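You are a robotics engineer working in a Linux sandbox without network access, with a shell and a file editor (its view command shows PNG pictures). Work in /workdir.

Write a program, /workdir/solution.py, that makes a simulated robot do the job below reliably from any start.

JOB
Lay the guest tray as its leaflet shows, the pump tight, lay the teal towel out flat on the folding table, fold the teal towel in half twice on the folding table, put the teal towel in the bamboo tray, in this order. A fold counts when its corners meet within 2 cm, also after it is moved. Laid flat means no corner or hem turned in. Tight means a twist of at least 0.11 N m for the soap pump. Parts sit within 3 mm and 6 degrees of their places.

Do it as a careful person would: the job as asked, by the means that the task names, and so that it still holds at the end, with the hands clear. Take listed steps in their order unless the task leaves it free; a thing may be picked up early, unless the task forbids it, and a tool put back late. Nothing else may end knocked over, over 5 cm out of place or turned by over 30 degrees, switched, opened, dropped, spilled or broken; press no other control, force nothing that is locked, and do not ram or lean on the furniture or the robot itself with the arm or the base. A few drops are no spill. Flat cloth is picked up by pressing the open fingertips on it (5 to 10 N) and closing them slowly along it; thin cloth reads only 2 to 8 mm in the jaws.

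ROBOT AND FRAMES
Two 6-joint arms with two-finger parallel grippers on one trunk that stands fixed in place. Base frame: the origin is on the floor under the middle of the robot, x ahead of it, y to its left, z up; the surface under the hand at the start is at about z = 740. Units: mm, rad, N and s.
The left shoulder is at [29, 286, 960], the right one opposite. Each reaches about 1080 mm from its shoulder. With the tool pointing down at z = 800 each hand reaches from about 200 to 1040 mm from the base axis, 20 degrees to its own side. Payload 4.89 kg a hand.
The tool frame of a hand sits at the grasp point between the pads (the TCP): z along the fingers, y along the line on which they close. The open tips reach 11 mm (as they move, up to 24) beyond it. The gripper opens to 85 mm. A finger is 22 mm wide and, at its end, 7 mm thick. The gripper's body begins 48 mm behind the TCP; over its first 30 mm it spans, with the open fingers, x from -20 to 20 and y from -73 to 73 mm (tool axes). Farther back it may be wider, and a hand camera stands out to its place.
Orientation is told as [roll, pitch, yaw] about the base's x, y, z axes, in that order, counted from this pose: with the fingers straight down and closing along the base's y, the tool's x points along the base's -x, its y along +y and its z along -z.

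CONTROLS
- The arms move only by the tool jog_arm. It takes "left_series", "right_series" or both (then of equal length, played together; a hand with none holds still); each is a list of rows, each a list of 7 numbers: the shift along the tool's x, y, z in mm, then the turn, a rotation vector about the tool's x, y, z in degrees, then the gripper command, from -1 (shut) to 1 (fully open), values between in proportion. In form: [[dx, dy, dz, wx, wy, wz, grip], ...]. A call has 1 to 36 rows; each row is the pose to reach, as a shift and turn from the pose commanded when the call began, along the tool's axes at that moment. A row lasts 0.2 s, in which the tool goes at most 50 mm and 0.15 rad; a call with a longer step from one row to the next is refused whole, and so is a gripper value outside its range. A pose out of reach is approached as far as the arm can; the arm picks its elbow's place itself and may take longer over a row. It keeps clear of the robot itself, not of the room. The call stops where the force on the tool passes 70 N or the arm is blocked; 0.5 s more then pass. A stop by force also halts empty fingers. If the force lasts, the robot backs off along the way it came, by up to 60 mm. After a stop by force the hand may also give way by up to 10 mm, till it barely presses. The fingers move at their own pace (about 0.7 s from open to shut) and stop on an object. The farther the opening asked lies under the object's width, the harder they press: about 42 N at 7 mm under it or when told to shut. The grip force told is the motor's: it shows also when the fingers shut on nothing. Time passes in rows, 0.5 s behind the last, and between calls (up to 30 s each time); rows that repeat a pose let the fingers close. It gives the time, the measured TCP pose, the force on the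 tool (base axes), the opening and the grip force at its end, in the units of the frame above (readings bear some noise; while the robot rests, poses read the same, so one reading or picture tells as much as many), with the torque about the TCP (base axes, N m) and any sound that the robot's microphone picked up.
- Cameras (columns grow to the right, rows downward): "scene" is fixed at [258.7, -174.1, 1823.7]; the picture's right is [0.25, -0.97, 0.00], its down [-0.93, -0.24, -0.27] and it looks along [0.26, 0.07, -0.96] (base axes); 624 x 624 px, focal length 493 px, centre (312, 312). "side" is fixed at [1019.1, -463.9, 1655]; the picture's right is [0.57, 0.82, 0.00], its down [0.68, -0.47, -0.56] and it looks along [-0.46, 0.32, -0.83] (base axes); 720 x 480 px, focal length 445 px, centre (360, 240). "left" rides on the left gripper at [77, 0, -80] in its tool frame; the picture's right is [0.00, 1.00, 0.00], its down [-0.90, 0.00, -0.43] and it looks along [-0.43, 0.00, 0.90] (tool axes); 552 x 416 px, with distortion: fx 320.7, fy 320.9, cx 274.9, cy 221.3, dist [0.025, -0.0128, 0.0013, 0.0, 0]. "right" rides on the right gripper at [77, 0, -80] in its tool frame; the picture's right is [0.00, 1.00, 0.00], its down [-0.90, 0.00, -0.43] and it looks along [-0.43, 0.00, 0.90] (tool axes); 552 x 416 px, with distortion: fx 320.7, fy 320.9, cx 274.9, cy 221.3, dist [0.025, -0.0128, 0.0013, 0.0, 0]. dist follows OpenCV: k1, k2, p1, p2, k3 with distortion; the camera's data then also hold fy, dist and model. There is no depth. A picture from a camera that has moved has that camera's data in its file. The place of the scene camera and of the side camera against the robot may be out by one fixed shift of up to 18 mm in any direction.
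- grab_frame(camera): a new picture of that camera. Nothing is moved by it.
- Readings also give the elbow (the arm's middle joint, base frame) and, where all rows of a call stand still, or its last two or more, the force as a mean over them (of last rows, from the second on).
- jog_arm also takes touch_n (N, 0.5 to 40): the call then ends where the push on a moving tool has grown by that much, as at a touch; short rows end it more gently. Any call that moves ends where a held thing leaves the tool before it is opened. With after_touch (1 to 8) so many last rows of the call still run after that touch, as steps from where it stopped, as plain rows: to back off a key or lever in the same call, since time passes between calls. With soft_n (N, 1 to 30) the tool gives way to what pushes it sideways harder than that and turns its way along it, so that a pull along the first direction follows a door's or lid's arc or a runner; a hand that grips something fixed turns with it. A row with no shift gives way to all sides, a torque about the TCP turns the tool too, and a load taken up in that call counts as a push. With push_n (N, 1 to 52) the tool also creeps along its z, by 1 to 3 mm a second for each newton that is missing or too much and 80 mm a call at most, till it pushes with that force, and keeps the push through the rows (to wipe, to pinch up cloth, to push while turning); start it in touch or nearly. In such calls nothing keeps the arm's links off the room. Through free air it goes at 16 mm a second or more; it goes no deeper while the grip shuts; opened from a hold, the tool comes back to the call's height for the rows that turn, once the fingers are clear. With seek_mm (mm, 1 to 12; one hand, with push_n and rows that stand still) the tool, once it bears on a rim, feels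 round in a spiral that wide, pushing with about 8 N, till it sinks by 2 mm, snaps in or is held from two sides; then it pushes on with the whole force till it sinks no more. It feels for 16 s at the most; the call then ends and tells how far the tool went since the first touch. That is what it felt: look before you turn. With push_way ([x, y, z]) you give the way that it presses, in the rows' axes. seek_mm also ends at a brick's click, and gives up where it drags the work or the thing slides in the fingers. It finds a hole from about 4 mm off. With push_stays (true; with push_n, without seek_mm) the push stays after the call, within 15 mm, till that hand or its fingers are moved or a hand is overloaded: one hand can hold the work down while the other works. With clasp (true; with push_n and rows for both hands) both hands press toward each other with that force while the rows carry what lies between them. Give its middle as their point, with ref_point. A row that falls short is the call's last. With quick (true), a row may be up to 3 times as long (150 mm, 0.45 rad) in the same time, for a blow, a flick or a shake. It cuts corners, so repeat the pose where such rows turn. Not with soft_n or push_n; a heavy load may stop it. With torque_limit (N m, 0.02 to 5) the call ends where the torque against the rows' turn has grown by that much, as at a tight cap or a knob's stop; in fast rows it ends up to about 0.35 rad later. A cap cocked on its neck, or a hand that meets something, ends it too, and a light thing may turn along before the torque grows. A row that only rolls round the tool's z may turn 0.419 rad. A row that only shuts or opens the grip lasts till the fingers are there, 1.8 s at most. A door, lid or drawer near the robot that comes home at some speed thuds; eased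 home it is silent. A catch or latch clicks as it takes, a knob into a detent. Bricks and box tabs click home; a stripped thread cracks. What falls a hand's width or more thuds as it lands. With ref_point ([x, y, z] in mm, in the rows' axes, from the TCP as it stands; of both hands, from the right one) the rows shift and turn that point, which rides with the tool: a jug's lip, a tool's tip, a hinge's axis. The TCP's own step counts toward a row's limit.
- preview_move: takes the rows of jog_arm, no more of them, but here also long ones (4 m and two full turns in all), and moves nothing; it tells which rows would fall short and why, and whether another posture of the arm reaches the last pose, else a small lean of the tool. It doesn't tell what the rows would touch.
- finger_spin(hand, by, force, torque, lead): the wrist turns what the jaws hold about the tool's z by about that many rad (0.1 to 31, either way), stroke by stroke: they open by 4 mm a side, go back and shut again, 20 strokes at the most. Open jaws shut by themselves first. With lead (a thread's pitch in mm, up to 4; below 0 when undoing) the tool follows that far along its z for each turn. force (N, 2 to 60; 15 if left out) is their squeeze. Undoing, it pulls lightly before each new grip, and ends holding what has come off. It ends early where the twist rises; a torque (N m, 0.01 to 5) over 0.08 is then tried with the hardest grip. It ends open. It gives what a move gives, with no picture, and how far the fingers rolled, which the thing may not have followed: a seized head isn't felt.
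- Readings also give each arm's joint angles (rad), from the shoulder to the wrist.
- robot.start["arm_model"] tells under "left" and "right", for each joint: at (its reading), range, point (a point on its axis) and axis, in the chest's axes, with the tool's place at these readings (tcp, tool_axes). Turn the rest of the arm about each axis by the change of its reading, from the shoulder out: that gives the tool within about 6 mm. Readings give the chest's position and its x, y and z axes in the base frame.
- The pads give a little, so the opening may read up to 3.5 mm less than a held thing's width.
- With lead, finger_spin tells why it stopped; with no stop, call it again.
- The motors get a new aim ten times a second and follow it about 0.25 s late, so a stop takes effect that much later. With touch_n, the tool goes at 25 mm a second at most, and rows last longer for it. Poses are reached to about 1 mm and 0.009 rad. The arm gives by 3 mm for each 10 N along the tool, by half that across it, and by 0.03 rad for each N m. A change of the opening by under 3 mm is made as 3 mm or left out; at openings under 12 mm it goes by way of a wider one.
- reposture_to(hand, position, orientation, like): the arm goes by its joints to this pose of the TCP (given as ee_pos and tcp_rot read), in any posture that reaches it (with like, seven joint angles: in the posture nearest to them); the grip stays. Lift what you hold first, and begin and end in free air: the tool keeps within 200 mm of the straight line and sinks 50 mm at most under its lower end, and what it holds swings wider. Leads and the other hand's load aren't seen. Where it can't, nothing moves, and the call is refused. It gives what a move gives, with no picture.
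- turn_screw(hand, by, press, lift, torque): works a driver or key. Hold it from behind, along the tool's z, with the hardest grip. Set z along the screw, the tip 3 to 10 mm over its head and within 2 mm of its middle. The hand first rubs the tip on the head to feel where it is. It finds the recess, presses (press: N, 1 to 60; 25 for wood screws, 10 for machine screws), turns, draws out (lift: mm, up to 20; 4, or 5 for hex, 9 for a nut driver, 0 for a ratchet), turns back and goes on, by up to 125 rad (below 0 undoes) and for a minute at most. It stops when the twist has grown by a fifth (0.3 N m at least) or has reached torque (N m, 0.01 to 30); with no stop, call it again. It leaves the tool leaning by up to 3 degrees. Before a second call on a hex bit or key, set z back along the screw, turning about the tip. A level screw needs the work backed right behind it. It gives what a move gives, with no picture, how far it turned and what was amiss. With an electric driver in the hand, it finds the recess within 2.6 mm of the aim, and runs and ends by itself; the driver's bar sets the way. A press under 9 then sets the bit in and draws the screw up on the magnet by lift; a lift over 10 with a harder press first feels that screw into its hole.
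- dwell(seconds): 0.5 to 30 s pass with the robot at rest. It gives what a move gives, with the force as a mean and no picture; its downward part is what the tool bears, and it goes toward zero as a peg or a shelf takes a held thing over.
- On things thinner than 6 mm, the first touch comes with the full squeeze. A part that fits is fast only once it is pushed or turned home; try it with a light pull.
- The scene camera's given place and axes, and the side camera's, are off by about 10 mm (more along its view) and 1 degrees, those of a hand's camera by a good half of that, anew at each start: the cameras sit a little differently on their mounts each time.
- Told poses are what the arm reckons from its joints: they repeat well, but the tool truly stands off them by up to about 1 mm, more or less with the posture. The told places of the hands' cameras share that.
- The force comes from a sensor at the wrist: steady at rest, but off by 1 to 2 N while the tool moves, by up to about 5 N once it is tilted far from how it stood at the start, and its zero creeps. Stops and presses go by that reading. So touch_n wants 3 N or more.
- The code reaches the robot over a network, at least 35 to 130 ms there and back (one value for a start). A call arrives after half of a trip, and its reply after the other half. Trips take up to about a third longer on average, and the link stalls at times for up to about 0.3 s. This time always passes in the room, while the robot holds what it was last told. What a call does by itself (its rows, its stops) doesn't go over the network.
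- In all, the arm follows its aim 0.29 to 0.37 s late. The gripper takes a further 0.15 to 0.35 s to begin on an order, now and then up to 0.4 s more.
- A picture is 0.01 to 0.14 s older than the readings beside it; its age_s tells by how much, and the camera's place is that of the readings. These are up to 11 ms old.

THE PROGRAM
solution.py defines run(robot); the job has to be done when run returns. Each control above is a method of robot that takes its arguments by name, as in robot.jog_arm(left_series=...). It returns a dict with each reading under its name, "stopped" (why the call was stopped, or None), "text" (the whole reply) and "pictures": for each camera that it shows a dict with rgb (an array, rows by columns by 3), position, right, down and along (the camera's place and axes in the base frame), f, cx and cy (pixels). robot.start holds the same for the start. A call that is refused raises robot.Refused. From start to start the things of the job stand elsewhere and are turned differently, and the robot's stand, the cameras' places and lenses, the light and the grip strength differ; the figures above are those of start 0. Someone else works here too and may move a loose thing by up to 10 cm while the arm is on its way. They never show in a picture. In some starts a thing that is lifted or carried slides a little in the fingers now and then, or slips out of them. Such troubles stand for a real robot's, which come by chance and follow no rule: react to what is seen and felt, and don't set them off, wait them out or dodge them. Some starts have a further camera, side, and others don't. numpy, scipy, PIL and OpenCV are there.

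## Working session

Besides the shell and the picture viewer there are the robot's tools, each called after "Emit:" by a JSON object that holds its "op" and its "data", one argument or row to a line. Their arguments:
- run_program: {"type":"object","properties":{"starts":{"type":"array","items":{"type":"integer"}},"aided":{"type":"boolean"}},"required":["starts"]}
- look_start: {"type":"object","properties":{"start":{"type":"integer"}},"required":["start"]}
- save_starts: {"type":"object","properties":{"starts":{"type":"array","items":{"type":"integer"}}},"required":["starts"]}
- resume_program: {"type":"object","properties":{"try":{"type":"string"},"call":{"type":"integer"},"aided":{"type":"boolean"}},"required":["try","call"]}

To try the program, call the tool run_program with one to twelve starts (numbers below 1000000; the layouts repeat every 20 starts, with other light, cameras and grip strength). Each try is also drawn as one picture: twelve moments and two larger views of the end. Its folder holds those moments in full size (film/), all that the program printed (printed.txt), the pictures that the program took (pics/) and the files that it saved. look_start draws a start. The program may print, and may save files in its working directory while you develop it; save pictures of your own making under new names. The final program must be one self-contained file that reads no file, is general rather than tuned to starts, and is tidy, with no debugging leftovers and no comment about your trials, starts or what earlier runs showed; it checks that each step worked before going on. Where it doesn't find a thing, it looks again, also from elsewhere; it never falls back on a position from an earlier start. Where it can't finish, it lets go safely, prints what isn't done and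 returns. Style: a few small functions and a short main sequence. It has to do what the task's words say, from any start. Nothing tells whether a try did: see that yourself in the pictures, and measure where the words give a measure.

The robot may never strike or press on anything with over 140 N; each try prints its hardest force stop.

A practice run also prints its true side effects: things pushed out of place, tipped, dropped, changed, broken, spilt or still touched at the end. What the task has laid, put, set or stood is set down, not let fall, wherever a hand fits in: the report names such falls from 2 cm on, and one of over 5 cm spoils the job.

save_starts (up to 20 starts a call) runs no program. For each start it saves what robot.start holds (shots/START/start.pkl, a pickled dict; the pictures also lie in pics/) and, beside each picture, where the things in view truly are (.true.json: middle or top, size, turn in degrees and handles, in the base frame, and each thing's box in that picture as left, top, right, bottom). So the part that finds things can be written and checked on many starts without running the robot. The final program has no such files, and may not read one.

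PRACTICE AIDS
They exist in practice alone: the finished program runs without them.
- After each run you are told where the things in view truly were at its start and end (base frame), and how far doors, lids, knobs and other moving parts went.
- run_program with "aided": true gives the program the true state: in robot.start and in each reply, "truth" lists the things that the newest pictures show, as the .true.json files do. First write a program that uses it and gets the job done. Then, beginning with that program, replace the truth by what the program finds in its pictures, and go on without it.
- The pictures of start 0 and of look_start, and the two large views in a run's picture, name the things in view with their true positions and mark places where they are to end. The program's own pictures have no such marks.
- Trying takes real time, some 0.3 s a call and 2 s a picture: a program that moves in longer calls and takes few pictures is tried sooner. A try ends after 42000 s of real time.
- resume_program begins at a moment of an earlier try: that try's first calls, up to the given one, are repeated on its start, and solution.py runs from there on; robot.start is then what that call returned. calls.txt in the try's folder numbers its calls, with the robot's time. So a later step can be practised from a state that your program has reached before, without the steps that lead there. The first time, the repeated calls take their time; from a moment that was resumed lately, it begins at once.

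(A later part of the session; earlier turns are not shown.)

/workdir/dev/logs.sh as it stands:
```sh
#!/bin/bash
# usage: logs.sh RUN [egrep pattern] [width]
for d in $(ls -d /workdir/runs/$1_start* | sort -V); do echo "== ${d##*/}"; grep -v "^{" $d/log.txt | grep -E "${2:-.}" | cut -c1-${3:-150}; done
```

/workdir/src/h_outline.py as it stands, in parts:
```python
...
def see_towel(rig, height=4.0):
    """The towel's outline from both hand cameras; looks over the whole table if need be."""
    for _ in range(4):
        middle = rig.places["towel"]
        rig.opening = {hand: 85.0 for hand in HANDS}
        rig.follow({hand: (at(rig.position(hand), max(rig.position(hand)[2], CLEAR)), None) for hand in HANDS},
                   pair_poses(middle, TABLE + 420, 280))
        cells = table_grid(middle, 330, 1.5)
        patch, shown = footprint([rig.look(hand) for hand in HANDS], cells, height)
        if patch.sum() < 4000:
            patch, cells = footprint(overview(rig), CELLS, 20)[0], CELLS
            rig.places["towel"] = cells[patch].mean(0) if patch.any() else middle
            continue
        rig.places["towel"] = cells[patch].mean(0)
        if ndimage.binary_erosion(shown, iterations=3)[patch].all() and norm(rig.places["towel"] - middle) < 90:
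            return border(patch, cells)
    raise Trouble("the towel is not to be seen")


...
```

Emit:
{"op": "run_program", "data": {
  "starts": [60,61,62,63,65,66,67,68,69,70,73,77],
  "aided": true
}}

```text
start 60: the program ran to its end; ended at 792 s after 362 calls; force stops 0; side effects: none; picture: runs/035_start60/film.png
truly, at the start (base frame, mm): bamboo tray middle [556.0, -456.0, 750.0], turned -100.0 degrees; square soap bottle middle [571.0, 256.0, 788.0], turned -95.0 degrees; soap dish middle [483.0, 228.0, 757.0], turned -95.0 degrees; guest soap middle [406.0, 235.0, 755.0], turned -95.0 degrees; soap pump middle [556.0, 187.0, 801.0], turned -95.0 degrees; teal towel middle [594.0, -110.0, 764.0], its own corners [[611.0, -95.0, 743.0], [705.0, -64.0, 754.0], [593.0, -188.0, 782.0], [456.0, -43.0, 743.0]], 24% lying open; folding table top [740.0, -330.0, 740.0], turned -90.0 degrees; bamboo tray top [511.0, -448.0, 745.0], turned -100.0 degrees; guest tray leaflet middle [886.0, -125.0, 873.0], turned -100.0 degrees; soap things tray middle [488.0, 228.0, 773.0], turned -95.0 degrees
truly, at the end (base frame, mm): bamboo tray middle [558.0, -454.0, 750.0], turned -101.0 degrees; square soap bottle middle [679.0, -416.0, 789.0], turned -103.0 degrees; soap dish middle [660.0, -516.0, 758.0], turned -101.0 degrees; guest soap middle [660.0, -517.0, 778.0], turned -101.0 degrees; soap pump middle [670.0, -415.0, 818.0], turned -95.0 degrees; teal towel middle [516.0, -452.0, 758.0], its own corners [[466.0, -364.0, 748.0], [465.0, -363.0, 755.0], [465.0, -360.0, 761.0], [466.0, -374.0, 777.0]], 25% lying open; folding table top [740.0, -330.0, 740.0], turned -90.0 degrees; bamboo tray top [513.0, -445.0, 745.0], turned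 -101.0 degrees
Trouble: the towel's corners do not meet
The job is done.

start 61: the program ran to its end; ended at 845 s after 399 calls; force stops 0; side effects: none; picture: runs/035_start61/film.png
truly, at the start (base frame, mm): bamboo tray middle [641.0, -248.0, 750.0], turned -90.0 degrees; square soap bottle middle [674.0, 443.0, 788.0], turned -90.0 degrees; soap dish middle [589.0, 408.0, 757.0], turned -90.0 degrees; guest soap middle [512.0, 407.0, 755.0], turned -90.0 degrees; soap pump middle [465.0, 342.0, 769.0], turned 43.0 degrees; teal towel middle [681.0, 30.0, 764.0], its own corners [[700.0, 43.0, 743.0], [793.0, 69.0, 751.0], [671.0, -39.0, 763.0], [541.0, 83.0, 743.0]], 23% lying open; folding table top [840.0, -180.0, 740.0], turned -90.0 degrees; bamboo tray top [595.0, -248.0, 745.0], turned -90.0 degrees; soap things tray middle [594.0, 408.0, 773.0], turned -90.0 degrees
truly, at the end (base frame, mm): bamboo tray middle [641.0, -248.0, 750.0], turned -90.0 degrees; square soap bottle middle [752.0, -189.0, 789.0], turned -92.0 degrees; soap dish middle [751.0, -291.0, 758.0], turned -91.0 degrees; guest soap middle [752.0, -291.0, 778.0], turned -90.0 degrees; soap pump middle [744.0, -186.0, 818.0], turned -112.0 degrees; teal towel middle [600.0, -257.0, 758.0], its own corners [[539.0, -175.0, 760.0], [538.0, -176.0, 754.0], [538.0, -176.0, 748.0], [539.0, -182.0, 771.0]], 25% lying open; folding table top [840.0, -180.0, 740.0], turned -90.0 degrees; bamboo tray top [595.0, -248.0, 745.0], turned -90.0 degrees
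Trouble: the fingers did not close on the thing
Trouble: stopped in row 4 (left hand): the held thing left the tool; the commanded pose is now the measured one
The job is done.

start 62: the program ran to its end; ended at 1510 s after 627 calls; force stops 0; side effects: none; picture: runs/035_start62/film.png
truly, at the start (base frame, mm): bamboo tray middle [547.0, -249.0, 750.0], turned -95.0 degrees; square soap bottle middle [566.0, 396.0, 788.0], turned -83.0 degrees; soap dish middle [485.0, 351.0, 757.0], turned -83.0 degrees; guest soap middle [409.0, 342.0, 755.0], turned -83.0 degrees; soap pump middle [566.0, 325.0, 801.0], turned -83.0 degrees; teal towel middle [536.0, 60.0, 761.0], its own corners [[554.0, 64.0, 743.0], [656.0, 66.0, 754.0], [503.0, 94.0, 779.0], [408.0, 151.0, 743.0]], 24% lying open; folding table top [740.0, -230.0, 740.0], turned -90.0 degrees; bamboo tray top [501.0, -245.0, 745.0], turned -95.0 degrees; soap things tray middle [490.0, 351.0, 773.0], turned -83.0 degrees; guest tray leaflet middle [906.0, -19.0, 873.0], turned -87.0 degrees
truly, at the end (base frame, mm): bamboo tray middle [547.0, -249.0, 750.0], turned -95.0 degrees; square soap bottle middle [663.0, -200.0, 789.0], turned -97.0 degrees; soap dish middle [653.0, -301.0, 758.0], turned -95.0 degrees; guest soap middle [652.0, -302.0, 778.0], turned -96.0 degrees; soap pump middle [656.0, -195.0, 818.0], turned -123.0 degrees; teal towel middle [500.0, -253.0, 758.0], its own corners [[439.0, -169.0, 754.0], [438.0, -171.0, 759.0], [438.0, -179.0, 770.0], [439.0, -173.0, 748.0]], 25% lying open; folding table top [740.0, -230.0, 740.0], turned -90.0 degrees; bamboo tray top [501.0, -245.0, 745.0], turned -95.0 degrees
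Trouble: the fingers did not get the cloth
Trouble: stopped in row 23 (left hand): the held thing left the tool; the commanded pose is now the measured one
Trouble: the towel's corners do not meet
Trouble: the towel's corners do not meet
The job is done.

start 63: the program ran to its end; ended at 1370 s after 585 calls; force stops 0; side effects: none; picture: runs/035_start63/film.png
truly, at the start (base frame, mm): bamboo tray middle [552.0, -538.0, 750.0], turned -103.0 degrees; square soap bottle middle [579.0, 249.0, 788.0], turned -88.0 degrees; soap dish middle [495.0, 211.0, 757.0], turned -88.0 degrees; guest soap middle [418.0, 209.0, 755.0], turned -88.0 degrees; soap pump middle [561.0, 100.0, 751.0], turned -106.0 degrees; teal towel middle [532.0, -57.0, 761.0], its own corners [[549.0, -54.0, 743.0], [646.0, -55.0, 751.0], [513.0, -12.0, 774.0], [406.0, 32.0, 743.0]], 25% lying open; folding table top [740.0, -380.0, 740.0], turned -90.0 degrees; bamboo tray top [507.0, -527.0, 745.0], turned -103.0 degrees; soap things tray middle [500.0, 212.0, 773.0], turned -88.0 degrees; guest tray leaflet middle [938.0, -193.0, 873.0], turned -93.0 degrees
truly, at the end (base frame, mm): bamboo tray middle [552.0, -538.0, 750.0], turned -103.0 degrees; square soap bottle middle [674.0, -504.0, 789.0], turned -105.0 degrees; soap dish middle [651.0, -603.0, 758.0], turned -103.0 degrees; guest soap middle [652.0, -602.0, 778.0], turned -103.0 degrees; soap pump middle [665.0, -503.0, 818.0], turned -95.0 degrees; teal towel middle [511.0, -537.0, 758.0], its own corners [[471.0, -443.0, 763.0], [467.0, -444.0, 758.0], [463.0, -449.0, 748.0], [467.0, -452.0, 773.0]], 26% lying open; folding table top [740.0, -380.0, 740.0], turned -90.0 degrees; bamboo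 tray top [507.0, -527.0, 745.0], turned -103.0 degrees
Trouble: the soap does not sit in its place
Trouble: the towel's corners do not meet
Trouble: the towel's corners do not meet
Trouble: the fingers did not get the cloth
The job is done.

start 65: the program ran to its end; ended at 1458 s after 596 calls; force stops 0; side effects: none; picture: runs/035_start65/film.png
truly, at the start (base frame, mm): bamboo tray middle [512.0, -409.0, 750.0], turned -72.0 degrees; square soap bottle middle [516.0, 248.0, 788.0], turned -89.0 degrees; soap dish middle [432.0, 211.0, 757.0], turned -89.0 degrees; guest soap middle [355.0, 209.0, 755.0], turned -89.0 degrees; soap pump middle [440.0, 295.0, 752.0], turned -165.0 degrees; teal towel middle [503.0, -156.0, 763.0], its own corners [[525.0, -144.0, 743.0], [618.0, -119.0, 754.0], [506.0, -240.0, 768.0], [369.0, -94.0, 743.0]], 24% lying open; folding table top [690.0, -380.0, 740.0], turned -90.0 degrees; bamboo tray top [469.0, -423.0, 745.0], turned -72.0 degrees; soap things tray middle [437.0, 211.0, 773.0], turned -89.0 degrees; guest tray leaflet middle [879.0, -168.0, 873.0], turned -81.0 degrees
truly, at the end (base frame, mm): bamboo tray middle [513.0, -409.0, 750.0], turned -72.0 degrees; square soap bottle middle [600.0, -318.0, 789.0], turned -74.0 degrees; soap dish middle [631.0, -414.0, 758.0], turned -72.0 degrees; guest soap middle [631.0, -415.0, 778.0], turned -72.0 degrees; soap pump middle [595.0, -311.0, 818.0], turned -150.0 degrees; teal towel middle [473.0, -433.0, 758.0], its own corners [[385.0, -383.0, 762.0], [383.0, -385.0, 756.0], [381.0, -383.0, 748.0], [395.0, -386.0, 767.0]], 25% lying open; folding table top [690.0, -380.0, 740.0], turned -90.0 degrees; bamboo tray top [469.0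, -423.0, 745.0], turned -72.0 degrees
Trouble: the towel's corners do not meet
Trouble: the towel's corners do not meet
The job is done.

start 66: the program ran to its end; ended at 555 s after 297 calls; force stops 0; side effects: none; picture: runs/035_start66/film.png
truly, at the start (base frame, mm): bamboo tray middle [458.0, -281.0, 750.0], turned -67.0 degrees; square soap bottle middle [471.0, 373.0, 788.0], turned -90.0 degrees; soap dish middle [386.0, 338.0, 757.0], turned -90.0 degrees; guest soap middle [309.0, 337.0, 755.0], turned -90.0 degrees; soap pump middle [463.0, 303.0, 801.0], turned -90.0 degrees; teal towel middle [455.0, 84.0, 761.0], its own corners [[472.0, 89.0, 743.0], [575.0, 89.0, 754.0], [423.0, 119.0, 780.0], [326.0, 177.0, 743.0]], 24% lying open; folding table top [640.0, -230.0, 740.0], turned -90.0 degrees; bamboo tray top [416.0, -299.0, 745.0], turned -67.0 degrees; guest tray leaflet middle [772.0, -28.0, 873.0], turned -91.0 degrees; soap things tray middle [391.0, 338.0, 773.0], turned -90.0 degrees
truly, at the end (base frame, mm): bamboo tray middle [458.0, -281.0, 750.0], turned -67.0 degrees; square soap bottle middle [537.0, -182.0, 789.0], turned -69.0 degrees; soap dish middle [577.0, -277.0, 758.0], turned -68.0 degrees; guest soap middle [309.0, 337.0, 755.0], turned -90.0 degrees; soap pump middle [530.0, -187.0, 818.0], turned -58.0 degrees; teal towel middle [455.0, 84.0, 761.0], its own corners [[472.0, 89.0, 743.0], [575.0, 89.0, 754.0], [423.0, 119.0, 780.0], [326.0, 177.0, 743.0]], 24% lying open; folding table top [640.0, -230.0, 740.0], turned -90.0 degrees; bamboo tray top [416.0, -298.0, 745.0], turned -67.0 degrees
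Trouble: the arm does not get there
Trouble: the arm does not get there
Trouble: the arm does not get there
Trouble: the arm does not get there
Trouble: the arm does not get there
Trouble: the arm does not get there
Not done: the soap in the dish; the towel folded and in the tray

start 67: the program ran to its end; ended at 636 s after 291 calls; force stops 0; side effects: none; picture: runs/035_start67/film.png
truly, at the start (base frame, mm): bamboo tray middle [614.0, -280.0, 750.0], turned -68.0 degrees; square soap bottle middle [618.0, 335.0, 788.0], turned -89.0 degrees; soap dish middle [534.0, 298.0, 757.0], turned -89.0 degrees; guest soap middle [457.0, 296.0, 755.0], turned -89.0 degrees; soap pump middle [612.0, 265.0, 801.0], turned -89.0 degrees; teal towel middle [600.0, 35.0, 762.0], its own corners [[620.0, 43.0, 743.0], [718.0, 52.0, 752.0], [549.0, 69.0, 784.0], [472.0, 116.0, 743.0]], 23% lying open; folding table top [790.0, -280.0, 740.0], turned -90.0 degrees; bamboo tray top [572.0, -297.0, 745.0], turned -68.0 degrees; soap things tray middle [539.0, 298.0, 773.0], turned -89.0 degrees
truly, at the end (base frame, mm): bamboo tray middle [614.0, -280.0, 750.0], turned -68.0 degrees; square soap bottle middle [696.0, -184.0, 789.0], turned -71.0 degrees; soap dish middle [733.0, -279.0, 758.0], turned -69.0 degrees; guest soap middle [733.0, -279.0, 778.0], turned -69.0 degrees; soap pump middle [687.0, -184.0, 818.0], turned -87.0 degrees; teal towel middle [576.0, -303.0, 758.0], its own corners [[484.0, -255.0, 760.0], [484.0, -255.0, 754.0], [484.0, -260.0, 748.0], [493.0, -258.0, 767.0]], 26% lying open; folding table top [790.0, -280.0, 740.0], turned -90.0 degrees; bamboo tray top [572.0, -297.0, 745.0], turned -68.0 degrees
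The job is done.

start 68: the program ran to its end; ended at 1000 s after 473 calls; force stops 0; side effects: none; picture: runs/035_start68/film.png
truly, at the start (base frame, mm): bamboo tray middle [500.0, -418.0, 750.0], turned -87.0 degrees; square soap bottle middle [523.0, 293.0, 788.0], turned -90.0 degrees; soap dish middle [439.0, 257.0, 757.0], turned -90.0 degrees; guest soap middle [362.0, 257.0, 755.0], turned -90.0 degrees; soap pump middle [515.0, 223.0, 801.0], turned -90.0 degrees; teal towel middle [530.0, -85.0, 763.0], its own corners [[549.0, -71.0, 743.0], [642.0, -44.0, 753.0], [559.0, -159.0, 787.0], [394.0, -13.0, 743.0]], 23% lying open; folding table top [690.0, -330.0, 740.0], turned -90.0 degrees; bamboo tray top [454.0, -420.0, 745.0], turned -87.0 degrees; guest tray leaflet middle [855.0, -139.0, 873.0], turned -99.0 degrees; soap things tray middle [444.0, 257.0, 773.0], turned -90.0 degrees
truly, at the end (base frame, mm): bamboo tray middle [499.0, -418.0, 750.0], turned -87.0 degrees; square soap bottle middle [606.0, -352.0, 789.0], turned -89.0 degrees; soap dish middle [612.0, -453.0, 758.0], turned -86.0 degrees; guest soap middle [612.0, -453.0, 778.0], turned -87.0 degrees; soap pump middle [598.0, -353.0, 818.0], turned -80.0 degrees; teal towel middle [451.0, -437.0, 758.0], its own corners [[375.0, -371.0, 748.0], [383.0, -374.0, 776.0], [377.0, -362.0, 759.0], [376.0, -364.0, 753.0]], 26% lying open; folding table top [690.0, -330.0, 740.0], turned -90.0 degrees; bamboo tray top [453.0, -420.0, 745.0], turned -87.0 degrees
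Trouble: stopped in row 4 (right hand): the held thing left the tool; the commanded pose is now the measured one
Trouble: the fingers did not close on the thing
Trouble: the fingers did not close on the thing
Trouble: the towel's corners do not meet
The job is done.

start 69: the program ran to its end; ended at 1465 s after 613 calls; force stops 0; side effects: none; picture: runs/035_start69/film.png
truly, at the start (base frame, mm): bamboo tray middle [488.0, -331.0, 750.0], turned -79.0 degrees; square soap bottle middle [525.0, 402.0, 788.0], turned -93.0 degrees; soap dish middle [439.0, 372.0, 757.0], turned -93.0 degrees; guest soap middle [362.0, 375.0, 755.0], turned -93.0 degrees; soap pump middle [496.0, 294.0, 771.0], turned -126.0 degrees; teal towel middle [495.0, 67.0, 762.0], its own corners [[514.0, 72.0, 743.0], [614.0, 75.0, 754.0], [448.0, 101.0, 784.0], [375.0, 160.0, 743.0]], 23% lying open; folding table top [690.0, -230.0, 740.0], turned -90.0 degrees; bamboo tray top [443.0, -339.0, 745.0], turned -79.0 degrees; soap things tray middle [444.0, 371.0, 773.0], turned -93.0 degrees; guest tray leaflet middle [846.0, -35.0, 873.0], turned -86.0 degrees
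truly, at the end (base frame, mm): bamboo tray middle [488.0, -328.0, 750.0], turned -80.0 degrees; square soap bottle middle [586.0, -249.0, 789.0], turned -82.0 degrees; soap dish middle [605.0, -350.0, 758.0], turned -79.0 degrees; guest soap middle [605.0, -351.0, 778.0], turned -80.0 degrees; soap pump middle [584.0, -241.0, 818.0], turned -163.0 degrees; teal towel middle [442.0, -342.0, 758.0], its own corners [[358.0, -295.0, 770.0], [355.0, -282.0, 759.0], [359.0, -284.0, 754.0], [358.0, -288.0, 749.0]], 26% lying open; folding table top [690.0, -230.0, 740.0], turned -90.0 degrees; bamboo tray top [443.0, -337.0, 745.0], turned -80.0 degrees
Trouble: the arm does not get there
Trouble: the towel's corners do not meet
Trouble: the towel's corners do not meet
The job is done.

start 70: the program ran to its end; ended at 1598 s after 668 calls; force stops 0; side effects: none; picture: runs/035_start70/film.png
truly, at the start (base frame, mm): bamboo tray middle [568.0, -358.0, 750.0], turned -83.0 degrees; square soap bottle middle [572.0, 416.0, 788.0], turned -91.0 degrees; soap dish middle [486.0, 383.0, 757.0], turned -91.0 degrees; guest soap middle [409.0, 384.0, 755.0], turned -91.0 degrees; soap pump middle [358.0, 326.0, 768.0], turned 60.0 degrees; teal towel middle [575.0, 21.0, 761.0], its own corners [[593.0, 26.0, 743.0], [689.0, 51.0, 754.0], [540.0, 47.0, 778.0], [436.0, 93.0, 743.0]], 25% lying open; folding table top [740.0, -230.0, 740.0], turned -90.0 degrees; bamboo tray top [522.0, -363.0, 745.0], turned -83.0 degrees; soap things tray middle [491.0, 382.0, 773.0], turned -91.0 degrees; guest tray leaflet middle [925.0, -31.0, 873.0], turned -100.0 degrees
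truly, at the end (base frame, mm): bamboo tray middle [566.0, -356.0, 750.0], turned -83.0 degrees; square soap bottle middle [669.0, -283.0, 789.0], turned -85.0 degrees; soap dish middle [681.0, -385.0, 758.0], turned -82.0 degrees; guest soap middle [680.0, -385.0, 778.0], turned -82.0 degrees; soap pump middle [660.0, -282.0, 818.0], turned -101.0 degrees; teal towel middle [522.0, -372.0, 758.0], its own corners [[444.0, -307.0, 748.0], [454.0, -310.0, 777.0], [448.0, -302.0, 762.0], [445.0, -304.0, 755.0]], 26% lying open; folding table top [740.0, -230.0, 740.0], turned -90.0 degrees; bamboo tray top [520.0, -362.0, 745.0], turned -83.0 degrees
Trouble: the towel's corners do not meet
Trouble: the towel's corners do not meet
Trouble: the towel's corners do not meet
Trouble: the towel's corners do not meet
The job is done.

start 73: the program ran to its end; ended at 791 s after 353 calls; force stops 0; side effects: none; picture: runs/035_start73/film.png
truly, at the start (base frame, mm): bamboo tray middle [632.0, -351.0, 750.0], turned -93.0 degrees; square soap bottle middle [685.0, 298.0, 788.0], turned -89.0 degrees; soap dish middle [601.0, 261.0, 757.0], turned -89.0 degrees; guest soap middle [524.0, 260.0, 755.0], turned -89.0 degrees; soap pump middle [448.0, 303.0, 751.0], turned 173.0 degrees; teal towel middle [662.0, -31.0, 762.0], its own corners [[682.0, -26.0, 743.0], [782.0, -23.0, 752.0], [614.0, 7.0, 788.0], [544.0, 60.0, 743.0]], 24% lying open; folding table top [840.0, -330.0, 740.0], turned -90.0 degrees; bamboo tray top [586.0, -349.0, 745.0], turned -93.0 degrees; soap things tray middle [606.0, 262.0, 773.0], turned -89.0 degrees
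truly, at the end (base frame, mm): bamboo tray middle [633.0, -352.0, 750.0], turned -94.0 degrees; square soap bottle middle [748.0, -299.0, 789.0], turned -96.0 degrees; soap dish middle [741.0, -401.0, 758.0], turned -94.0 degrees; guest soap middle [741.0, -401.0, 778.0], turned -94.0 degrees; soap pump middle [739.0, -298.0, 818.0], turned -97.0 degrees; teal towel middle [588.0, -355.0, 758.0], its own corners [[527.0, -274.0, 763.0], [526.0, -271.0, 757.0], [522.0, -276.0, 748.0], [536.0, -278.0, 768.0]], 25% lying open; folding table top [840.0, -330.0, 740.0], turned -90.0 degrees; bamboo tray top [587.0, -349.0, 745.0], turned -94.0 degrees
The job is done.

start 77: the program ran to its end; ended at 1687 s after 717 calls; force stops 0; side effects: none; picture: runs/035_start77/film.png
truly, at the start (base frame, mm): bamboo tray middle [515.0, -355.0, 750.0], turned -99.0 degrees; square soap bottle middle [528.0, 334.0, 788.0], turned -100.0 degrees; soap dish middle [438.0, 313.0, 757.0], turned -100.0 degrees; guest soap middle [362.0, 326.0, 755.0], turned -100.0 degrees; soap pump middle [381.0, 243.0, 768.0], turned 128.0 degrees; teal towel middle [506.0, -14.0, 765.0], its own corners [[528.0, -1.0, 743.0], [625.0, 20.0, 755.0], [526.0, -94.0, 785.0], [372.0, 50.0, 743.0]], 23% lying open; folding table top [690.0, -280.0, 740.0], turned -90.0 degrees; bamboo tray top [470.0, -348.0, 745.0], turned -99.0 degrees; soap things tray middle [443.0, 312.0, 773.0], turned -100.0 degrees; guest tray leaflet middle [876.0, -79.0, 873.0], turned -97.0 degrees
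truly, at the end (base frame, mm): bamboo tray middle [515.0, -355.0, 750.0], turned -99.0 degrees; square soap bottle middle [634.0, -312.0, 789.0], turned -101.0 degrees; soap dish middle [619.0, -413.0, 758.0], turned -98.0 degrees; guest soap middle [619.0, -412.0, 778.0], turned -98.0 degrees; soap pump middle [625.0, -313.0, 818.0], turned -88.0 degrees; teal towel middle [468.0, -359.0, 757.0], its own corners [[411.0, -271.0, 760.0], [411.0, -271.0, 754.0], [409.0, -276.0, 748.0], [414.0, -283.0, 772.0]], 26% lying open; folding table top [690.0, -280.0, 740.0], turned -90.0 degrees; bamboo tray top [470.0, -348.0, 745.0], turned -99.0 degrees
Trouble: the right camera's pictures do not agree
Trouble: stopped in row 3 (right hand): the held thing left the tool; the commanded pose is now the measured one
Trouble: the fingers did not close on the thing
Trouble: the towel's corners do not meet
Trouble: the towel's corners do not meet
Trouble: the fingers did not get the cloth
Trouble: the towel's corners do not meet
The job is done.
```

```bash
cd /workdir; dev/logs.sh 035 "trouble|TRUE|fold [0-9]|on bottle|done|True$" 120 | sed 's/Trouble(//' | awk '/==/{print;next}{printf "%s |", substr($0,1,100)} /done|trouble/{print ""}' | sed 's/  */ /g' | cut -c1-420
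```

```text
== 035_start60
 39.7 done finding the things |
 119.2 done the bottle in its pocket |
 250.4 stroke 726.51 [-0.45, 0.25, -0.9] 0.22 True | 271.0 on bottle [0.09, 1.35, 27.0] 10.23 0.46 | 271.0 done the pump tight on the bottle |
 329.6 done the dish in its pocket |
 379.9 done the soap in the dish |
 539.5 TRUE fold1 18.0 | 539.5 fold 21.78 18.0 | 571.5 trouble fold_and_stow "the towel's corners do not meet") |
 709.7 TRUE fold1 10.63 | 709.7 fold 15.24 18.23 | 737.6 TRUE fold2 14.32 | 737.6 fold 13.33 18.23 | 789.9 TRUE tray 14.04 | 789.9 fold 13.87 17.23 | 789.9 done the towel folded and in the tray |
== 035_start61
 41.2 done finding the things |
 146.6 done the bottle in its pocket |
 316.5 stroke 747.02 [-0.33, 0.38, -1.9] 0.17 True | 338.6 on bottle [0.01, 0.24, 27.0] -19.44 0.45 | 338.6 done the pump tight on the bottle |
 401.2 trouble lay_part 'the fingers did not close on the thing') |
 494.6 done the dish in its pocket |
 521.0 trouble lay_part 'stopped in row 4 (left hand): the held thing left the tool; the commanded p |
 630.0 done the soap in the dish |
 762.1 TRUE fold1 11.4 | 762.1 fold 10.2 18.0 | 791.0 TRUE fold2 8.25 | 791.0 fold 11.12 18.0 | 841.7 TRUE tray 7.0 | 841.7 fold 8.49 17.0 | 841.7 done the towel folded and in the tray |
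== 035_start62
 41.8 done finding the things |
 109.8 done the bottle in its pocket |
 256.3 stroke 758.6 [0.52, 0.07, -1.4] 0.2 True | 283.7 on bottle [0.39, 0.44, 27.0] -26.52 0.57 | 283.7 done the pump tight on the bottle |
 340.1 done the dish in its pocket |
 400.3 done the soap in the dish |
 579.5 TRUE fold1 26.17 | 579.5 fold 24.76 18.0 | 594.5 trouble fold_and_stow 'the fingers did not get the cloth') |
 645.6 trouble fold_and_stow 'stopped in row 23 (left hand): the held thing left the tool; the comma |
1045.4 TRUE fold1 14.32 |1045.4 fold 14.53 18.46 |1074.9 TRUE fold2 20.81 |1074.9 fold 19.28 18.46 |1107.9 trouble fold_and_stow "the towel's corners do not meet") |
1267.4 TRUE fold1 20.12 |1267.4 fold 21.08 18.69 |1300.5 trouble fold_and_stow "the towel's corners do not meet") |
1426.3 TRUE fold1 13.04 |1426.3 fold 11.0 18.92 |1455.0 TRUE fold2 13.04 |1455.0 fold 13.04 18.92 |1506.8 TRUE tray 10.05 |1506.8 fold 9.96 17.92 |1506.8 done the towel folded and in the tray |
== 035_start63
 40.1 done finding the things |
 96.9 done the bottle in its pocket |
 366.2 stroke 719.0 [-0.71, -0.14, -0.7] 0.19 True | 387.5 on bottle [-0.39, 0.51, 27.0] 9.9 0.66 | 387.5 done the pump tight on the bottle |
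 441.8 done the dish in its pocket |
 492.7 trouble lay_part 'the soap does not sit in its place') |
 561.2 done the soap in the dish |
 729.3 TRUE fold1 25.06 | 729.3 fold 25.24 18.0 | 762.7 trouble fold_and_stow "the towel's corners do not meet") |
1078.8 TRUE fold1 13.89 |1078.8 fold 15.24 18.23 |1107.3 TRUE fold2 25.94 |1107.3 fold 28.76 18.23 |1140.0 trouble fold_and_stow "the towel's corners do not meet") |
1168.9 trouble fold_and_stow 'the fingers did not get the cloth') |
1286.2 TRUE fold1 11.05 |1286.2 fold 12.37 18.69 |1314.2 TRUE fold2 13.93 |1314.2 fold 13.57 18.69 |1367.1 TRUE tray 10.0 |1367.1 fold 11.51 17.69 |1367.1 done the towel folded and in the tray |
== 035_start65
 41.1 done finding the things |
 107.3 done the bottle in its pocket |
 297.8 stroke 806.09 [0.6, -0.34, -1.8] 0.18 True | 321.3 on bottle [-0.51, -0.43, 27.0] -81.28 0.54 | 321.3 done the pump tight on the bottle |
 380.0 done the dish in its pocket |
 432.5 done the soap in the dish |
 601.6 TRUE fold1 20.59 | 601.6 fold 22.3 18.0 | 634.7 trouble fold_and_stow "the towel's corners do not meet") |
1133.3 TRUE fold1 12.37 |1133.3 fold 12.01 18.23 |1161.6 TRUE fold2 23.26 |1161.6 fold 24.65 18.23 |1193.8 trouble fold_and_stow "the towel's corners do not meet") |
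1373.7 TRUE fold1 12.73 |1373.7 fold 18.31 18.46 |1401.9 TRUE fold2 10.2 |1401.9 fold 18.08 18.46 |1454.9 TRUE tray 14.32 |1454.9 fold 13.42 17.46 |1454.9 done the towel folded and in the tray |
== 035_start66
 42.2 done finding the things |
 129.0 done the bottle in its pocket |
 257.7 stroke 722.79 [-0.2, -0.19, -1.3] 0.19 True | 285.9 on bottle [-0.64, 0.72, 27.0] 12.43 0.56 | 285.9 done the pump tight on the bottle |
 349.2 done the dish in its pocket |
 365.5 trouble lay_part 'the arm does not get there') |
 399.8 trouble lay_part 'the arm does not get there') |
 435.2 trouble lay_part 'the arm does not get there') |
 470.9 trouble lay_part 'the arm does not get there') |
 502.4 trouble lay_part 'the arm does not get there') |
 536.5 trouble lay_part 'the arm does not get there') |
== 035_start67
 41.0 done finding the things |
 106.7 done the bottle in its pocket |
 245.1 stroke 739.12 [0.12, -0.8, -2.0] 0.18 True | 273.4 on bottle [-0.02, -0.36, 27.0] -21.24 0.59 | 273.4 done the pump tight on the bottle |
 329.6 done the dish in its pocket |
 383.2 done the soap in the dish |
 552.5 TRUE fold1 14.14 | 552.5 fold 15.81 18.0 | 580.3 TRUE fold2 9.22 | 580.3 fold 11.79 18.0 | 632.4 TRUE tray 9.49 | 632.4 fold 10.12 17.0 | 632.4 done the towel folded and in the tray |
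== 035_start68
 42.1 done finding the things |
 105.6 done the bottle in its pocket |
 258.8 stroke 720.49 [0.91, -0.14, -1.7] 0.19 True | 281.0 on bottle [-0.4, -0.75, 27.0] 7.37 0.55 | 281.0 done the pump tight on the bottle |
 344.2 done the dish in its pocket |
 374.4 trouble lay_part 'stopped in row 4 (right hand): the held thing left the tool; the commanded |
 415.3 trouble lay_part 'the fingers did not close on the thing') |
 457.3 trouble lay_part 'the fingers did not close on the thing') |
 534.4 done the soap in the dish |
 747.2 TRUE fold1 25.55 | 747.2 fold 24.13 18.0 | 781.9 trouble fold_and_stow "the towel's corners do not meet") |
 915.0 TRUE fold1 13.45 | 915.0 fold 12.54 18.23 | 943.2 TRUE fold2 16.16 | 943.2 fold 17.72 18.23 | 996.7 TRUE tray 13.42 | 996.7 fold 13.89 17.23 | 996.7 done the towel folded and in the tray |
== 035_start69
 41.6 done finding the things |
 126.2 done the bottle in its pocket |
 202.5 trouble mount_pump 'the arm does not get there') |
 506.8 stroke 800.94 [0.7, -1.33, -1.0] 0.2 True | 530.2 on bottle [0.35, -0.23, 27.0] -85.61 0.55 | 530.2 done the pump tight on the bottle |
 584.6 done the dish in its pocket |
 640.0 done the soap in the dish |
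 818.1 TRUE fold1 9.0 | 818.1 fold 10.69 18.0 | 846.1 TRUE fold2 27.02 | 846.1 fold 26.42 18.0 | 878.4 trouble fold_and_stow "the towel's corners do not meet") |
1040.5 TRUE fold1 9.06 |1040.5 fold 10.92 18.23 |1069.0 TRUE fold2 24.02 |1069.0 fold 26.79 18.23 |1102.3 trouble fold_and_stow "the towel's corners do not meet") |
1384.4 TRUE fold1 11.4 |1384.4 fold 10.79 18.46 |1411.8 TRUE fold2 15.13 |1411.8 fold 13.15 18.46 |1462.0 TRUE tray 13.34 |1462.0 fold 14.58 17.46 |1462.0 done the towel folded and in the tray |
== 035_start70
 41.0 done finding the things |
 150.9 done the bottle in its pocket |
 317.2 stroke 740.09 [0.62, -0.02, -1.4] 0.19 True | 338.6 on bottle [-0.08, -0.81, 27.0] -19.53 0.56 | 338.6 done the pump tight on the bottle |
 434.9 done the dish in its pocket |
 489.6 done the soap in the dish |
 661.8 TRUE fold1 13.45 | 661.8 fold 17.36 18.0 | 689.2 TRUE fold2 13.6 | 689.2 fold 18.66 18.0 | 721.6 trouble fold_and_stow "the towel's corners do not meet") |
 852.2 TRUE fold1 8.54 | 852.2 fold 9.49 18.23 | 880.1 TRUE fold2 25.71 | 880.1 fold 25.55 18.23 | 911.7 trouble fold_and_stow "the towel's corners do not meet") |
1089.2 TRUE fold1 7.0 |1089.2 fold 10.55 18.46 |1116.8 TRUE fold2 15.13 |1116.8 fold 23.84 18.46 |1149.4 trouble fold_and_stow "the towel's corners do not meet") |
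1318.7 TRUE fold1 26.4 |1318.7 fold 26.16 18.69 |1350.8 trouble fold_and_stow "the towel's corners do not meet") |
1512.8 TRUE fold1 14.76 |1512.8 fold 14.71 18.92 |1540.6 TRUE fold2 10.63 |1540.6 fold 12.8 18.92 |1595.0 TRUE tray 10.82 |1595.0 fold 13.51 17.92 |1595.0 done the towel folded and in the tray |
== 035_start73
 41.9 done finding the things |
 140.0 done the bottle in its pocket |
 406.1 stroke 737.28 [-0.14, 0.22, -1.3] 0.17 True | 427.9 on bottle [-0.33, 1.19, 27.0] -0.72 0.54 | 427.9 done the pump tight on the bottle |
 486.3 done the dish in its pocket |
 538.7 done the soap in the dish |
 706.0 TRUE fold1 20.12 | 706.0 fold 17.27 18.0 | 734.8 TRUE fold2 17.03 | 734.8 fold 13.77 18.0 | 787.4 TRUE tray 14.14 | 787.4 fold 15.04 17.0 | 787.4 done the towel folded and in the tray |
== 035_start77
 23.0 trouble survey "the right camera's pictures do not agree") |
 77.7 done finding the things |
 106.4 trouble lay_part 'stopped in row 3 (right hand): the held thing left the tool; the commanded |
 181.4 done the bottle in its pocket |
 366.6 stroke 715.85 [0.43, -0.36, -0.2] 0.2 True | 388.2 on bottle [1.06, -0.75, 27.0] 10.33 0.55 | 388.2 done the pump tight on the bottle |
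 445.8 done the dish in its pocket |
 472.6 trouble lay_part 'the fingers did not close on the thing') |
 554.8 done the soap in the dish |
 858.4 TRUE fold1 7.62 | 858.4 fold 12.85 18.0 | 886.1 TRUE fold2 26.17 | 886.1 fold 43.29 18.0 | 917.4 trouble fold_and_stow "the towel's corners do not meet") |
1047.5 TRUE fold1 25.81 |1047.5 fold 23.75 18.23 |1080.8 trouble fold_and_stow "the towel's corners do not meet") |
1150.3 trouble fold_and_stow 'the fingers did not get the cloth') |
1271.8 TRUE fold1 7.62 |1271.8 fold 5.02 18.69 |1300.0 TRUE fold2 19.24 |1300.0 fold 24.77 18.69 |1332.9 trouble fold_and_stow "the towel's corners do not meet") |
1603.2 TRUE fold1 8.25 |1603.2 fold 11.28 18.92 |1631.8 TRUE fold2 14.32 |1631.8 fold 16.25 18.92 |1683.6 TRUE tray 12.37 |1683.6 fold 12.78 17.92 |1683.6 done the towel folded and in the tray |
```

```bash
cd /workdir; for s in 60 63 61 62 67 65 69 73; do echo == $s; grep -A7 "dropped" runs/035_start$s/log.txt | sed 's/  */ /g' | cut -c1-130; done; tail -22 runs/035_start66/log.txt | cut -c1-150; tail -12 runs/035_start66/calls.txt
```

```text
== 60
 174.1 dropped [0.15, 0.15, 0.5] [-0.5, 0.4, 0.3]
 pump [0.0, 0.0] yaw 7.0 tilt 0 [777.0, 872.0] bottle [678.0, -416.0, 789.0] [2.0, -0.1]
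 177.6 stroke 90.41 [-0.65, -0.45, -1.5] 0.03 False
 pump [0.0, -0.0] yaw -84.0 tilt 0 [776.0, 870.0] bottle [679.0, -415.0, 789.0] [0.2, -1.7]
 193.4 stroke 270.55 [-0.85, 0.45, -0.9] 0.04 False
 pump [-0.0, -1.0] yaw 97.0 tilt 1 [775.0, 870.0] bottle [679.0, -416.0, 789.0] [0.0, 0.2]
 209.6 stroke 450.63 [0.05, 0.45, -1.1] 0.04 False
 pump [0.0, -0.0] yaw -83.0 tilt 1 [774.0, 868.0] bottle [679.0, -416.0, 789.0] [0.9, 0.2]
== 63
 283.4 dropped [-0.31, 0.16, 2.2] [0.5, 1.5, 0.8]
 pump [0.0, -0.0] yaw 6.0 tilt 0 [777.0, 871.0] bottle [674.0, -503.0, 789.0] [-0.2, -0.2]
 286.9 stroke 90.41 [0.39, 0.16, 0.3] 0.03 False
 pump [-0.0, -0.0] yaw -84.0 tilt 0 [776.0, 870.0] bottle [675.0, -503.0, 789.0] [-0.5, -0.2]
 306.2 stroke 270.67 [-0.11, -0.54, -1.7] 0.04 False
 pump [0.0, 0.0] yaw 98.0 tilt 0 [775.0, 869.0] bottle [674.0, -504.0, 789.0] [0.0, 0.1]
 322.5 stroke 450.69 [-0.31, -0.04, -1.6] 0.01 False
 pump [-0.0, 1.0] yaw -83.0 tilt 0 [773.0, 868.0] bottle [674.0, -504.0, 789.0] [-0.2, 0.6]
== 61
 238.0 dropped [-0.33, -0.12, 4.9] [-0.4, -0.1, 0.8]
 pump [-1.0, -0.0] yaw 6.0 tilt 0 [781.0, 875.0] bottle [752.0, -189.0, 789.0] [0.3, -0.9]
 241.6 stroke 90.24 [-0.33, 0.28, -0.5] 0.03 False
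 pump [-0.0, 1.0] yaw -83.0 tilt 0 [777.0, 871.0] bottle [752.0, -189.0, 789.0] [0.3, -0.5]
 260.4 stroke 270.04 [0.07, 0.38, -1.5] 0.02 False
 pump [0.0, -1.0] yaw 97.0 tilt 0 [775.0, 869.0] bottle [752.0, -189.0, 789.0] [0.7, -0.4]
 279.7 stroke 449.89 [-0.13, 0.08, -1.3] 0.02 False
 pump [-0.0, -0.0] yaw -83.0 tilt 0 [774.0, 868.0] bottle [752.0, -189.0, 789.0] [0.5, -0.7]
== 62
 171.2 dropped [0.32, -0.13, 4.7] [-0.1, 0.4, 0.9]
 pump [0.0, 0.0] yaw 6.0 tilt 0 [781.0, 875.0] bottle [663.0, -200.0, 789.0] [0.0, -0.2]
 174.8 stroke 90.36 [0.92, 0.27, -0.4] 0.05 False
 pump [0.0, 0.0] yaw -83.0 tilt 0 [777.0, 871.0] bottle [663.0, -200.0, 789.0] [0.6, 0.2]
 191.1 stroke 270.26 [0.22, -0.13, -1.0] 0.03 False
 pump [0.0, -0.0] yaw 97.0 tilt 1 [775.0, 870.0] bottle [663.0, -200.0, 789.0] [-0.1, -0.2]
 210.8 stroke 450.0 [0.12, 0.07, -1.9] 0.04 False
 pump [0.0, 0.0] yaw -83.0 tilt 0 [774.0, 868.0] bottle [663.0, -200.0, 789.0] [-0.2, 0.0]
== 67
 165.8 dropped [0.02, 0.4, 3.9] [-0.4, -0.2, 0.7]
 pump [1.0, 1.0] yaw 0.0 tilt 0 [781.0, 875.0] bottle [696.0, -183.0, 789.0] [0.2, 0.8]
 169.5 stroke 89.9 [-0.38, -0.2, -1.3] 0.02 False
 pump [0.0, 0.0] yaw -89.0 tilt 0 [777.0, 871.0] bottle [696.0, -183.0, 789.0] [-0.2, 0.2]
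 192.6 stroke 270.32 [-0.18, -0.7, -1.2] 0.03 False
 pump [-0.0, -0.0] yaw 91.0 tilt 0 [775.0, 869.0] bottle [696.0, -183.0, 789.0] [0.0, -0.3]
 210.8 stroke 450.46 [0.02, -0.5, -1.5] 0.04 False
 pump [0.0, 1.0] yaw -89.0 tilt 1 [774.0, 868.0] bottle [696.0, -183.0, 789.0] [0.2, -0.1]
== 65
 217.6 dropped [0.2, -0.04, 6.9] [0.3, 0.8, -0.2]
 pump [-0.0, 2.0] yaw 9.0 tilt 1 [781.0, 876.0] bottle [600.0, -319.0, 789.0] [0.0, 1.4]
 221.2 stroke 90.24 [0.5, -0.34, 6.4] 0.01 False
 pump [3.0, 1.0] yaw -81.0 tilt 1 [782.0, 876.0] bottle [598.0, -319.0, 790.0] [2.3, 1.1]
 242.9 stroke 270.44 [0.4, -0.54, -1.7] 0.03 False
 pump [0.0, 1.0] yaw 98.0 tilt 0 [776.0, 870.0] bottle [599.0, -318.0, 789.0] [1.2, -0.1]
 259.6 stroke 450.34 [0.1, -0.04, -1.5] 0.02 False
 pump [1.0, 0.0] yaw -81.0 tilt 0 [774.0, 868.0] bottle [599.0, -318.0, 789.0] [0.9, 0.4]
== 69
 423.9 dropped [0.5, -0.43, 3.5] [0.4, 0.3, 0.9]
 pump [0.0, 1.0] yaw -2.0 tilt 1 [781.0, 876.0] bottle [586.0, -250.0, 789.0] [0.8, 1.2]
 427.5 stroke 90.01 [-0.1, -0.23, -1.1] 0.02 False
 pump [-1.0, -0.0] yaw -92.0 tilt 1 [777.0, 872.0] bottle [587.0, -249.0, 789.0] [-0.8, 0.4]
 443.4 stroke 269.92 [0.5, -0.93, -1.8] 0.02 False
 pump [-0.0, 0.0] yaw 89.0 tilt 1 [776.0, 870.0] bottle [587.0, -249.0, 789.0] [-0.2, -0.3]
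 464.4 stroke 449.94 [0.5, -1.13, -1.8] 0.01 False
 pump [-1.0, 1.0] yaw -92.0 tilt 0 [774.0, 868.0] bottle [587.0, -249.0, 789.0] [-0.2, -0.5]
== 73
 321.0 dropped [0.06, -0.08, 6.1] [-0.1, -0.3, 0.9]
 pump [1.0, -1.0] yaw 11.0 tilt 1 [781.0, 876.0] bottle [748.0, -298.0, 789.0] [0.1, -1.1]
 324.9 stroke 90.3 [0.16, 0.32, 0.4] 0.01 False
 pump [0.0, 1.0] yaw -79.0 tilt 0 [777.0, 871.0] bottle [748.0, -300.0, 789.0] [0.2, 1.3]
 346.1 stroke 270.21 [0.06, -0.68, -1.3] 0.01 False
 pump [-0.0, -1.0] yaw 102.0 tilt 0 [775.0, 869.0] bottle [748.0, -299.0, 789.0] [0.1, -0.7]
 365.0 stroke 450.12 [0.06, -0.08, -1.6] 0.02 False
 pump [0.0, 1.0] yaw -77.0 tilt 0 [774.0, 868.0] bottle [748.0, -299.0, 789.0] [0.1, -0.1]
 330.5 inserted dish [-0.31, -0.53, 1.1]
 342.1 tray [458.29, -280.54, 740.0, 0.39] 0.93
 349.2 seated dish [0.44, -0.41, 0.83, -0.47] 1.0
 349.2 done the dish in its pocket
 355.6 tray [458.38, -280.63, 740.0, 0.39] 0.93
 362.1 locate soap right [309.33, 336.89, 745.76, 0.0] 1.0
 365.5 trouble lay_part Trouble('the arm does not get there') 
 389.9 tray [458.26, -280.49, 740.0, 0.39] 0.93
 396.6 locate soap right [309.5, 336.92, 745.16, 0.0] 1.0
 399.8 trouble lay_part Trouble('the arm does not get there') 
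 425.7 tray [458.27, -280.61, 740.0, 0.39] 0.93
 432.2 locate soap right [309.6, 337.0, 745.2, -0.0] 1.0
 435.2 trouble lay_part Trouble('the arm does not get there') 
 461.3 tray [458.58, -280.57, 740.0, 0.39] 0.94
 467.9 locate soap right [309.42, 336.98, 745.76, 0.0] 1.0
 470.9 trouble lay_part Trouble('the arm does not get there') 
 493.0 tray [458.27, -280.62, 740.0, 0.39] 0.93
 499.5 locate soap right [309.66, 336.88, 744.9, 0.0] 1.0
 502.4 trouble lay_part Trouble('the arm does not get there') 
 527.0 tray [458.08, -280.62, 740.0, 0.39] 0.94
 533.5 locate soap right [309.65, 337.0, 744.81, -0.0] 1.0
 536.5 trouble lay_part Trouble('the arm does not get there') 
286 537.5 s jog_arm
287 538.4 s jog_arm
288 539.7 s jog_arm
289 540.9 s jog_arm
290 546.3 s jog_arm
291 546.4 s grab_frame
292 546.5 s grab_frame
293 549.1 s jog_arm
294 549.2 s grab_frame
295 549.4 s grab_frame
296 552.4 s jog_arm
297 555.4 s jog_arm
```

```bash
cd /workdir; for r in 012 013 014 015 016 017 018; do d=$(ls -d runs/${r}_start* | head -1); echo "$r: $(ls -d runs/${r}_start* | wc -l) $(grep -n 'seek_mm=' $d/solution.py | cut -c1-120 | tr '\n' ' ')"; done; for d in runs/01[678]_start*; do grep -h -A3 -E "dropped" $d/log.txt | sed 's/  */ /g' | cut -c1-125 | head -4; done | head -60
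```

```text
012: 1 
013: 6 713:        rig.steps(hand, np.zeros((3, 6)), push_n=10, seek_mm=4) 
014: 6 728:        rig.steps(hand, np.zeros((3, 6)), push_n=10, seek_mm=4) 
015: 6 744:        rig.steps(hand, np.zeros((3, 6)), push_n=10, seek_mm=4) 926:    rig.steps(hand, np.zeros((3, 6)), push_n=8, seek_mm=3) 
016: 12 757:        rig.steps(hand, np.zeros((3, 6)), push_n=10, seek_mm=4) 
017: 1 757:        rig.steps(hand, np.zeros((3, 6)), push_n=10, seek_mm=4) 
018: 1 757:        rig.steps(hand, np.zeros((3, 6)), push_n=10, seek_mm=4) 
 457.2 dropped [-0.23, -0.21, 5.7] [-0.5, 0.2, 1.6]
 pump [3.0, -0.0] yaw 128.0 tilt 4 [779.0, 876.0] bottle [673.0, -504.0, 789.0] [0.6, -0.1]
 460.2 stroke 89.84 [0.07, -0.01, 5.8] [-0.04, -0.03, 0.01] [-0.9, -1.1, 3.9] False
 pump [-0.0, -4.0] yaw 38.0 tilt 4 [779.0, 876.0] bottle [673.0, -503.0, 789.0] [0.9, -0.9]
 200.6 dropped [-0.59, 0.55, -1.5] [-0.1, -0.7, 0.8]
 pump [0.0, 0.0] yaw -1.0 tilt 0 [777.0, 871.0] bottle [667.0, -215.0, 789.0] [-0.4, 0.8]
 203.4 stroke 89.61 [0.01, 0.85, -2.4] [-0.09, -0.04, 0.02] [1.3, 1.3, 3.6] False
 pump [0.0, 1.0] yaw -88.0 tilt 0 [776.0, 871.0] bottle [667.0, -215.0, 789.0] [0.2, 1.1]
 220.3 dropped [0.09, -0.02, 8.8] [-0.6, -0.9, 0.3]
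 pump [1.0, -0.0] yaw 2.0 tilt 6 [777.0, 877.0] bottle [599.0, -317.0, 789.0] [0.2, -0.5]
 223.1 stroke 90.07 [-0.11, 0.38, 6.2] [0.14, 0.02, 0.01] [-1.3, -1.1, 5.5] False
 pump [1.0, 0.0] yaw -87.0 tilt 6 [775.0, 874.0] bottle [599.0, -318.0, 789.0] [0.0, 0.9]
 461.6 dropped [0.19, 0.36, -1.6] [0.2, -0.6, -0.7]
 pump [-1.0, 1.0] yaw -1.0 tilt 0 [777.0, 872.0] bottle [671.0, -285.0, 789.0] [-0.6, 0.7]
 464.5 stroke 89.67 [0.39, 0.06, -2.3] [-0.17, 0.1, 0.04] [-0.8, -0.6, 3.5] False
 pump [-0.0, -0.0] yaw -89.0 tilt 0 [776.0, 871.0] bottle [671.0, -284.0, 789.0] [-0.4, -0.6]
 188.2 dropped [-0.28, 0.72, 0.6] [-0.1, 0.7, 0.9]
 pump [-0.0, -0.0] yaw 3.0 tilt 0 [777.0, 871.0] bottle [688.0, -202.0, 789.0] [0.4, -0.1]
 191.0 stroke 89.73 [-0.28, 0.22, -0.2] [-0.14, 0.09, 0.03] [-0.5, 0.4, 4.3] False
 pump [-0.0, -1.0] yaw -85.0 tilt 0 [776.0, 871.0] bottle [688.0, -202.0, 789.0] [0.4, -0.6]
 387.0 dropped [0.01, -0.21, 4.2] [-0.9, 0.7, -0.2]
 pump [0.0, -1.0] yaw 2.0 tilt 1 [780.0, 875.0] bottle [747.0, -298.0, 789.0] [0.2, -1.3]
 389.7 stroke 90.18 [0.01, -0.11, 0.2] [-0.11, 0.04, -0.01] [-3.2, 1.0, 6.7] False
 pump [-0.0, -0.0] yaw -86.0 tilt 0 [777.0, 871.0] bottle [747.0, -298.0, 789.0] [0.2, -1.2]
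 339.8 dropped [0.12, 0.52, 1.1] [-0.4, 0.0, 2.1]
 pump [-1.0, -1.0] yaw -6.0 tilt 1 [780.0, 875.0] bottle [690.0, -354.0, 789.0] [-1.1, -0.2]
 342.8 stroke 90.18 [0.62, -0.38, -2.8] [-0.02, -0.03, 0.06] [-0.5, -0.1, 4.2] False
 pump [0.0, 0.0] yaw -94.0 tilt 0 [777.0, 871.0] bottle [689.0, -355.0, 789.0] [0.4, -0.1]
 454.4 dropped [0.1, -0.15, -0.8] [0.0, 1.2, 1.5]
 pump [-1.0, 0.0] yaw -11.0 tilt 0 [777.0, 871.0] bottle [658.0, -252.0, 789.0] [-0.3, -0.4]
 457.2 stroke 90.13 [0.3, -0.15, -1.7] [-0.07, 0.12, 0.06] [-0.5, 0.2, 4.3] False
 pump [0.0, 1.0] yaw -100.0 tilt 0 [776.0, 870.0] bottle [658.0, -252.0, 789.0] [-0.1, -0.4]
 254.0 dropped [-0.17, 0.18, 3.9] [0.2, 0.3, -0.2]
 pump [0.0, -1.0] yaw -5.0 tilt 6 [780.0, 878.0] bottle [636.0, -312.0, 789.0] [1.0, -0.8]
 256.9 stroke 90.3 [0.13, -0.02, 1.3] [-0.07, 0.05, 0.01] [-0.8, 0.4, 2.4] False
 pump [1.0, 1.0] yaw -96.0 tilt 5 [777.0, 875.0] bottle [637.0, -313.0, 789.0] [0.3, 0.0]
```

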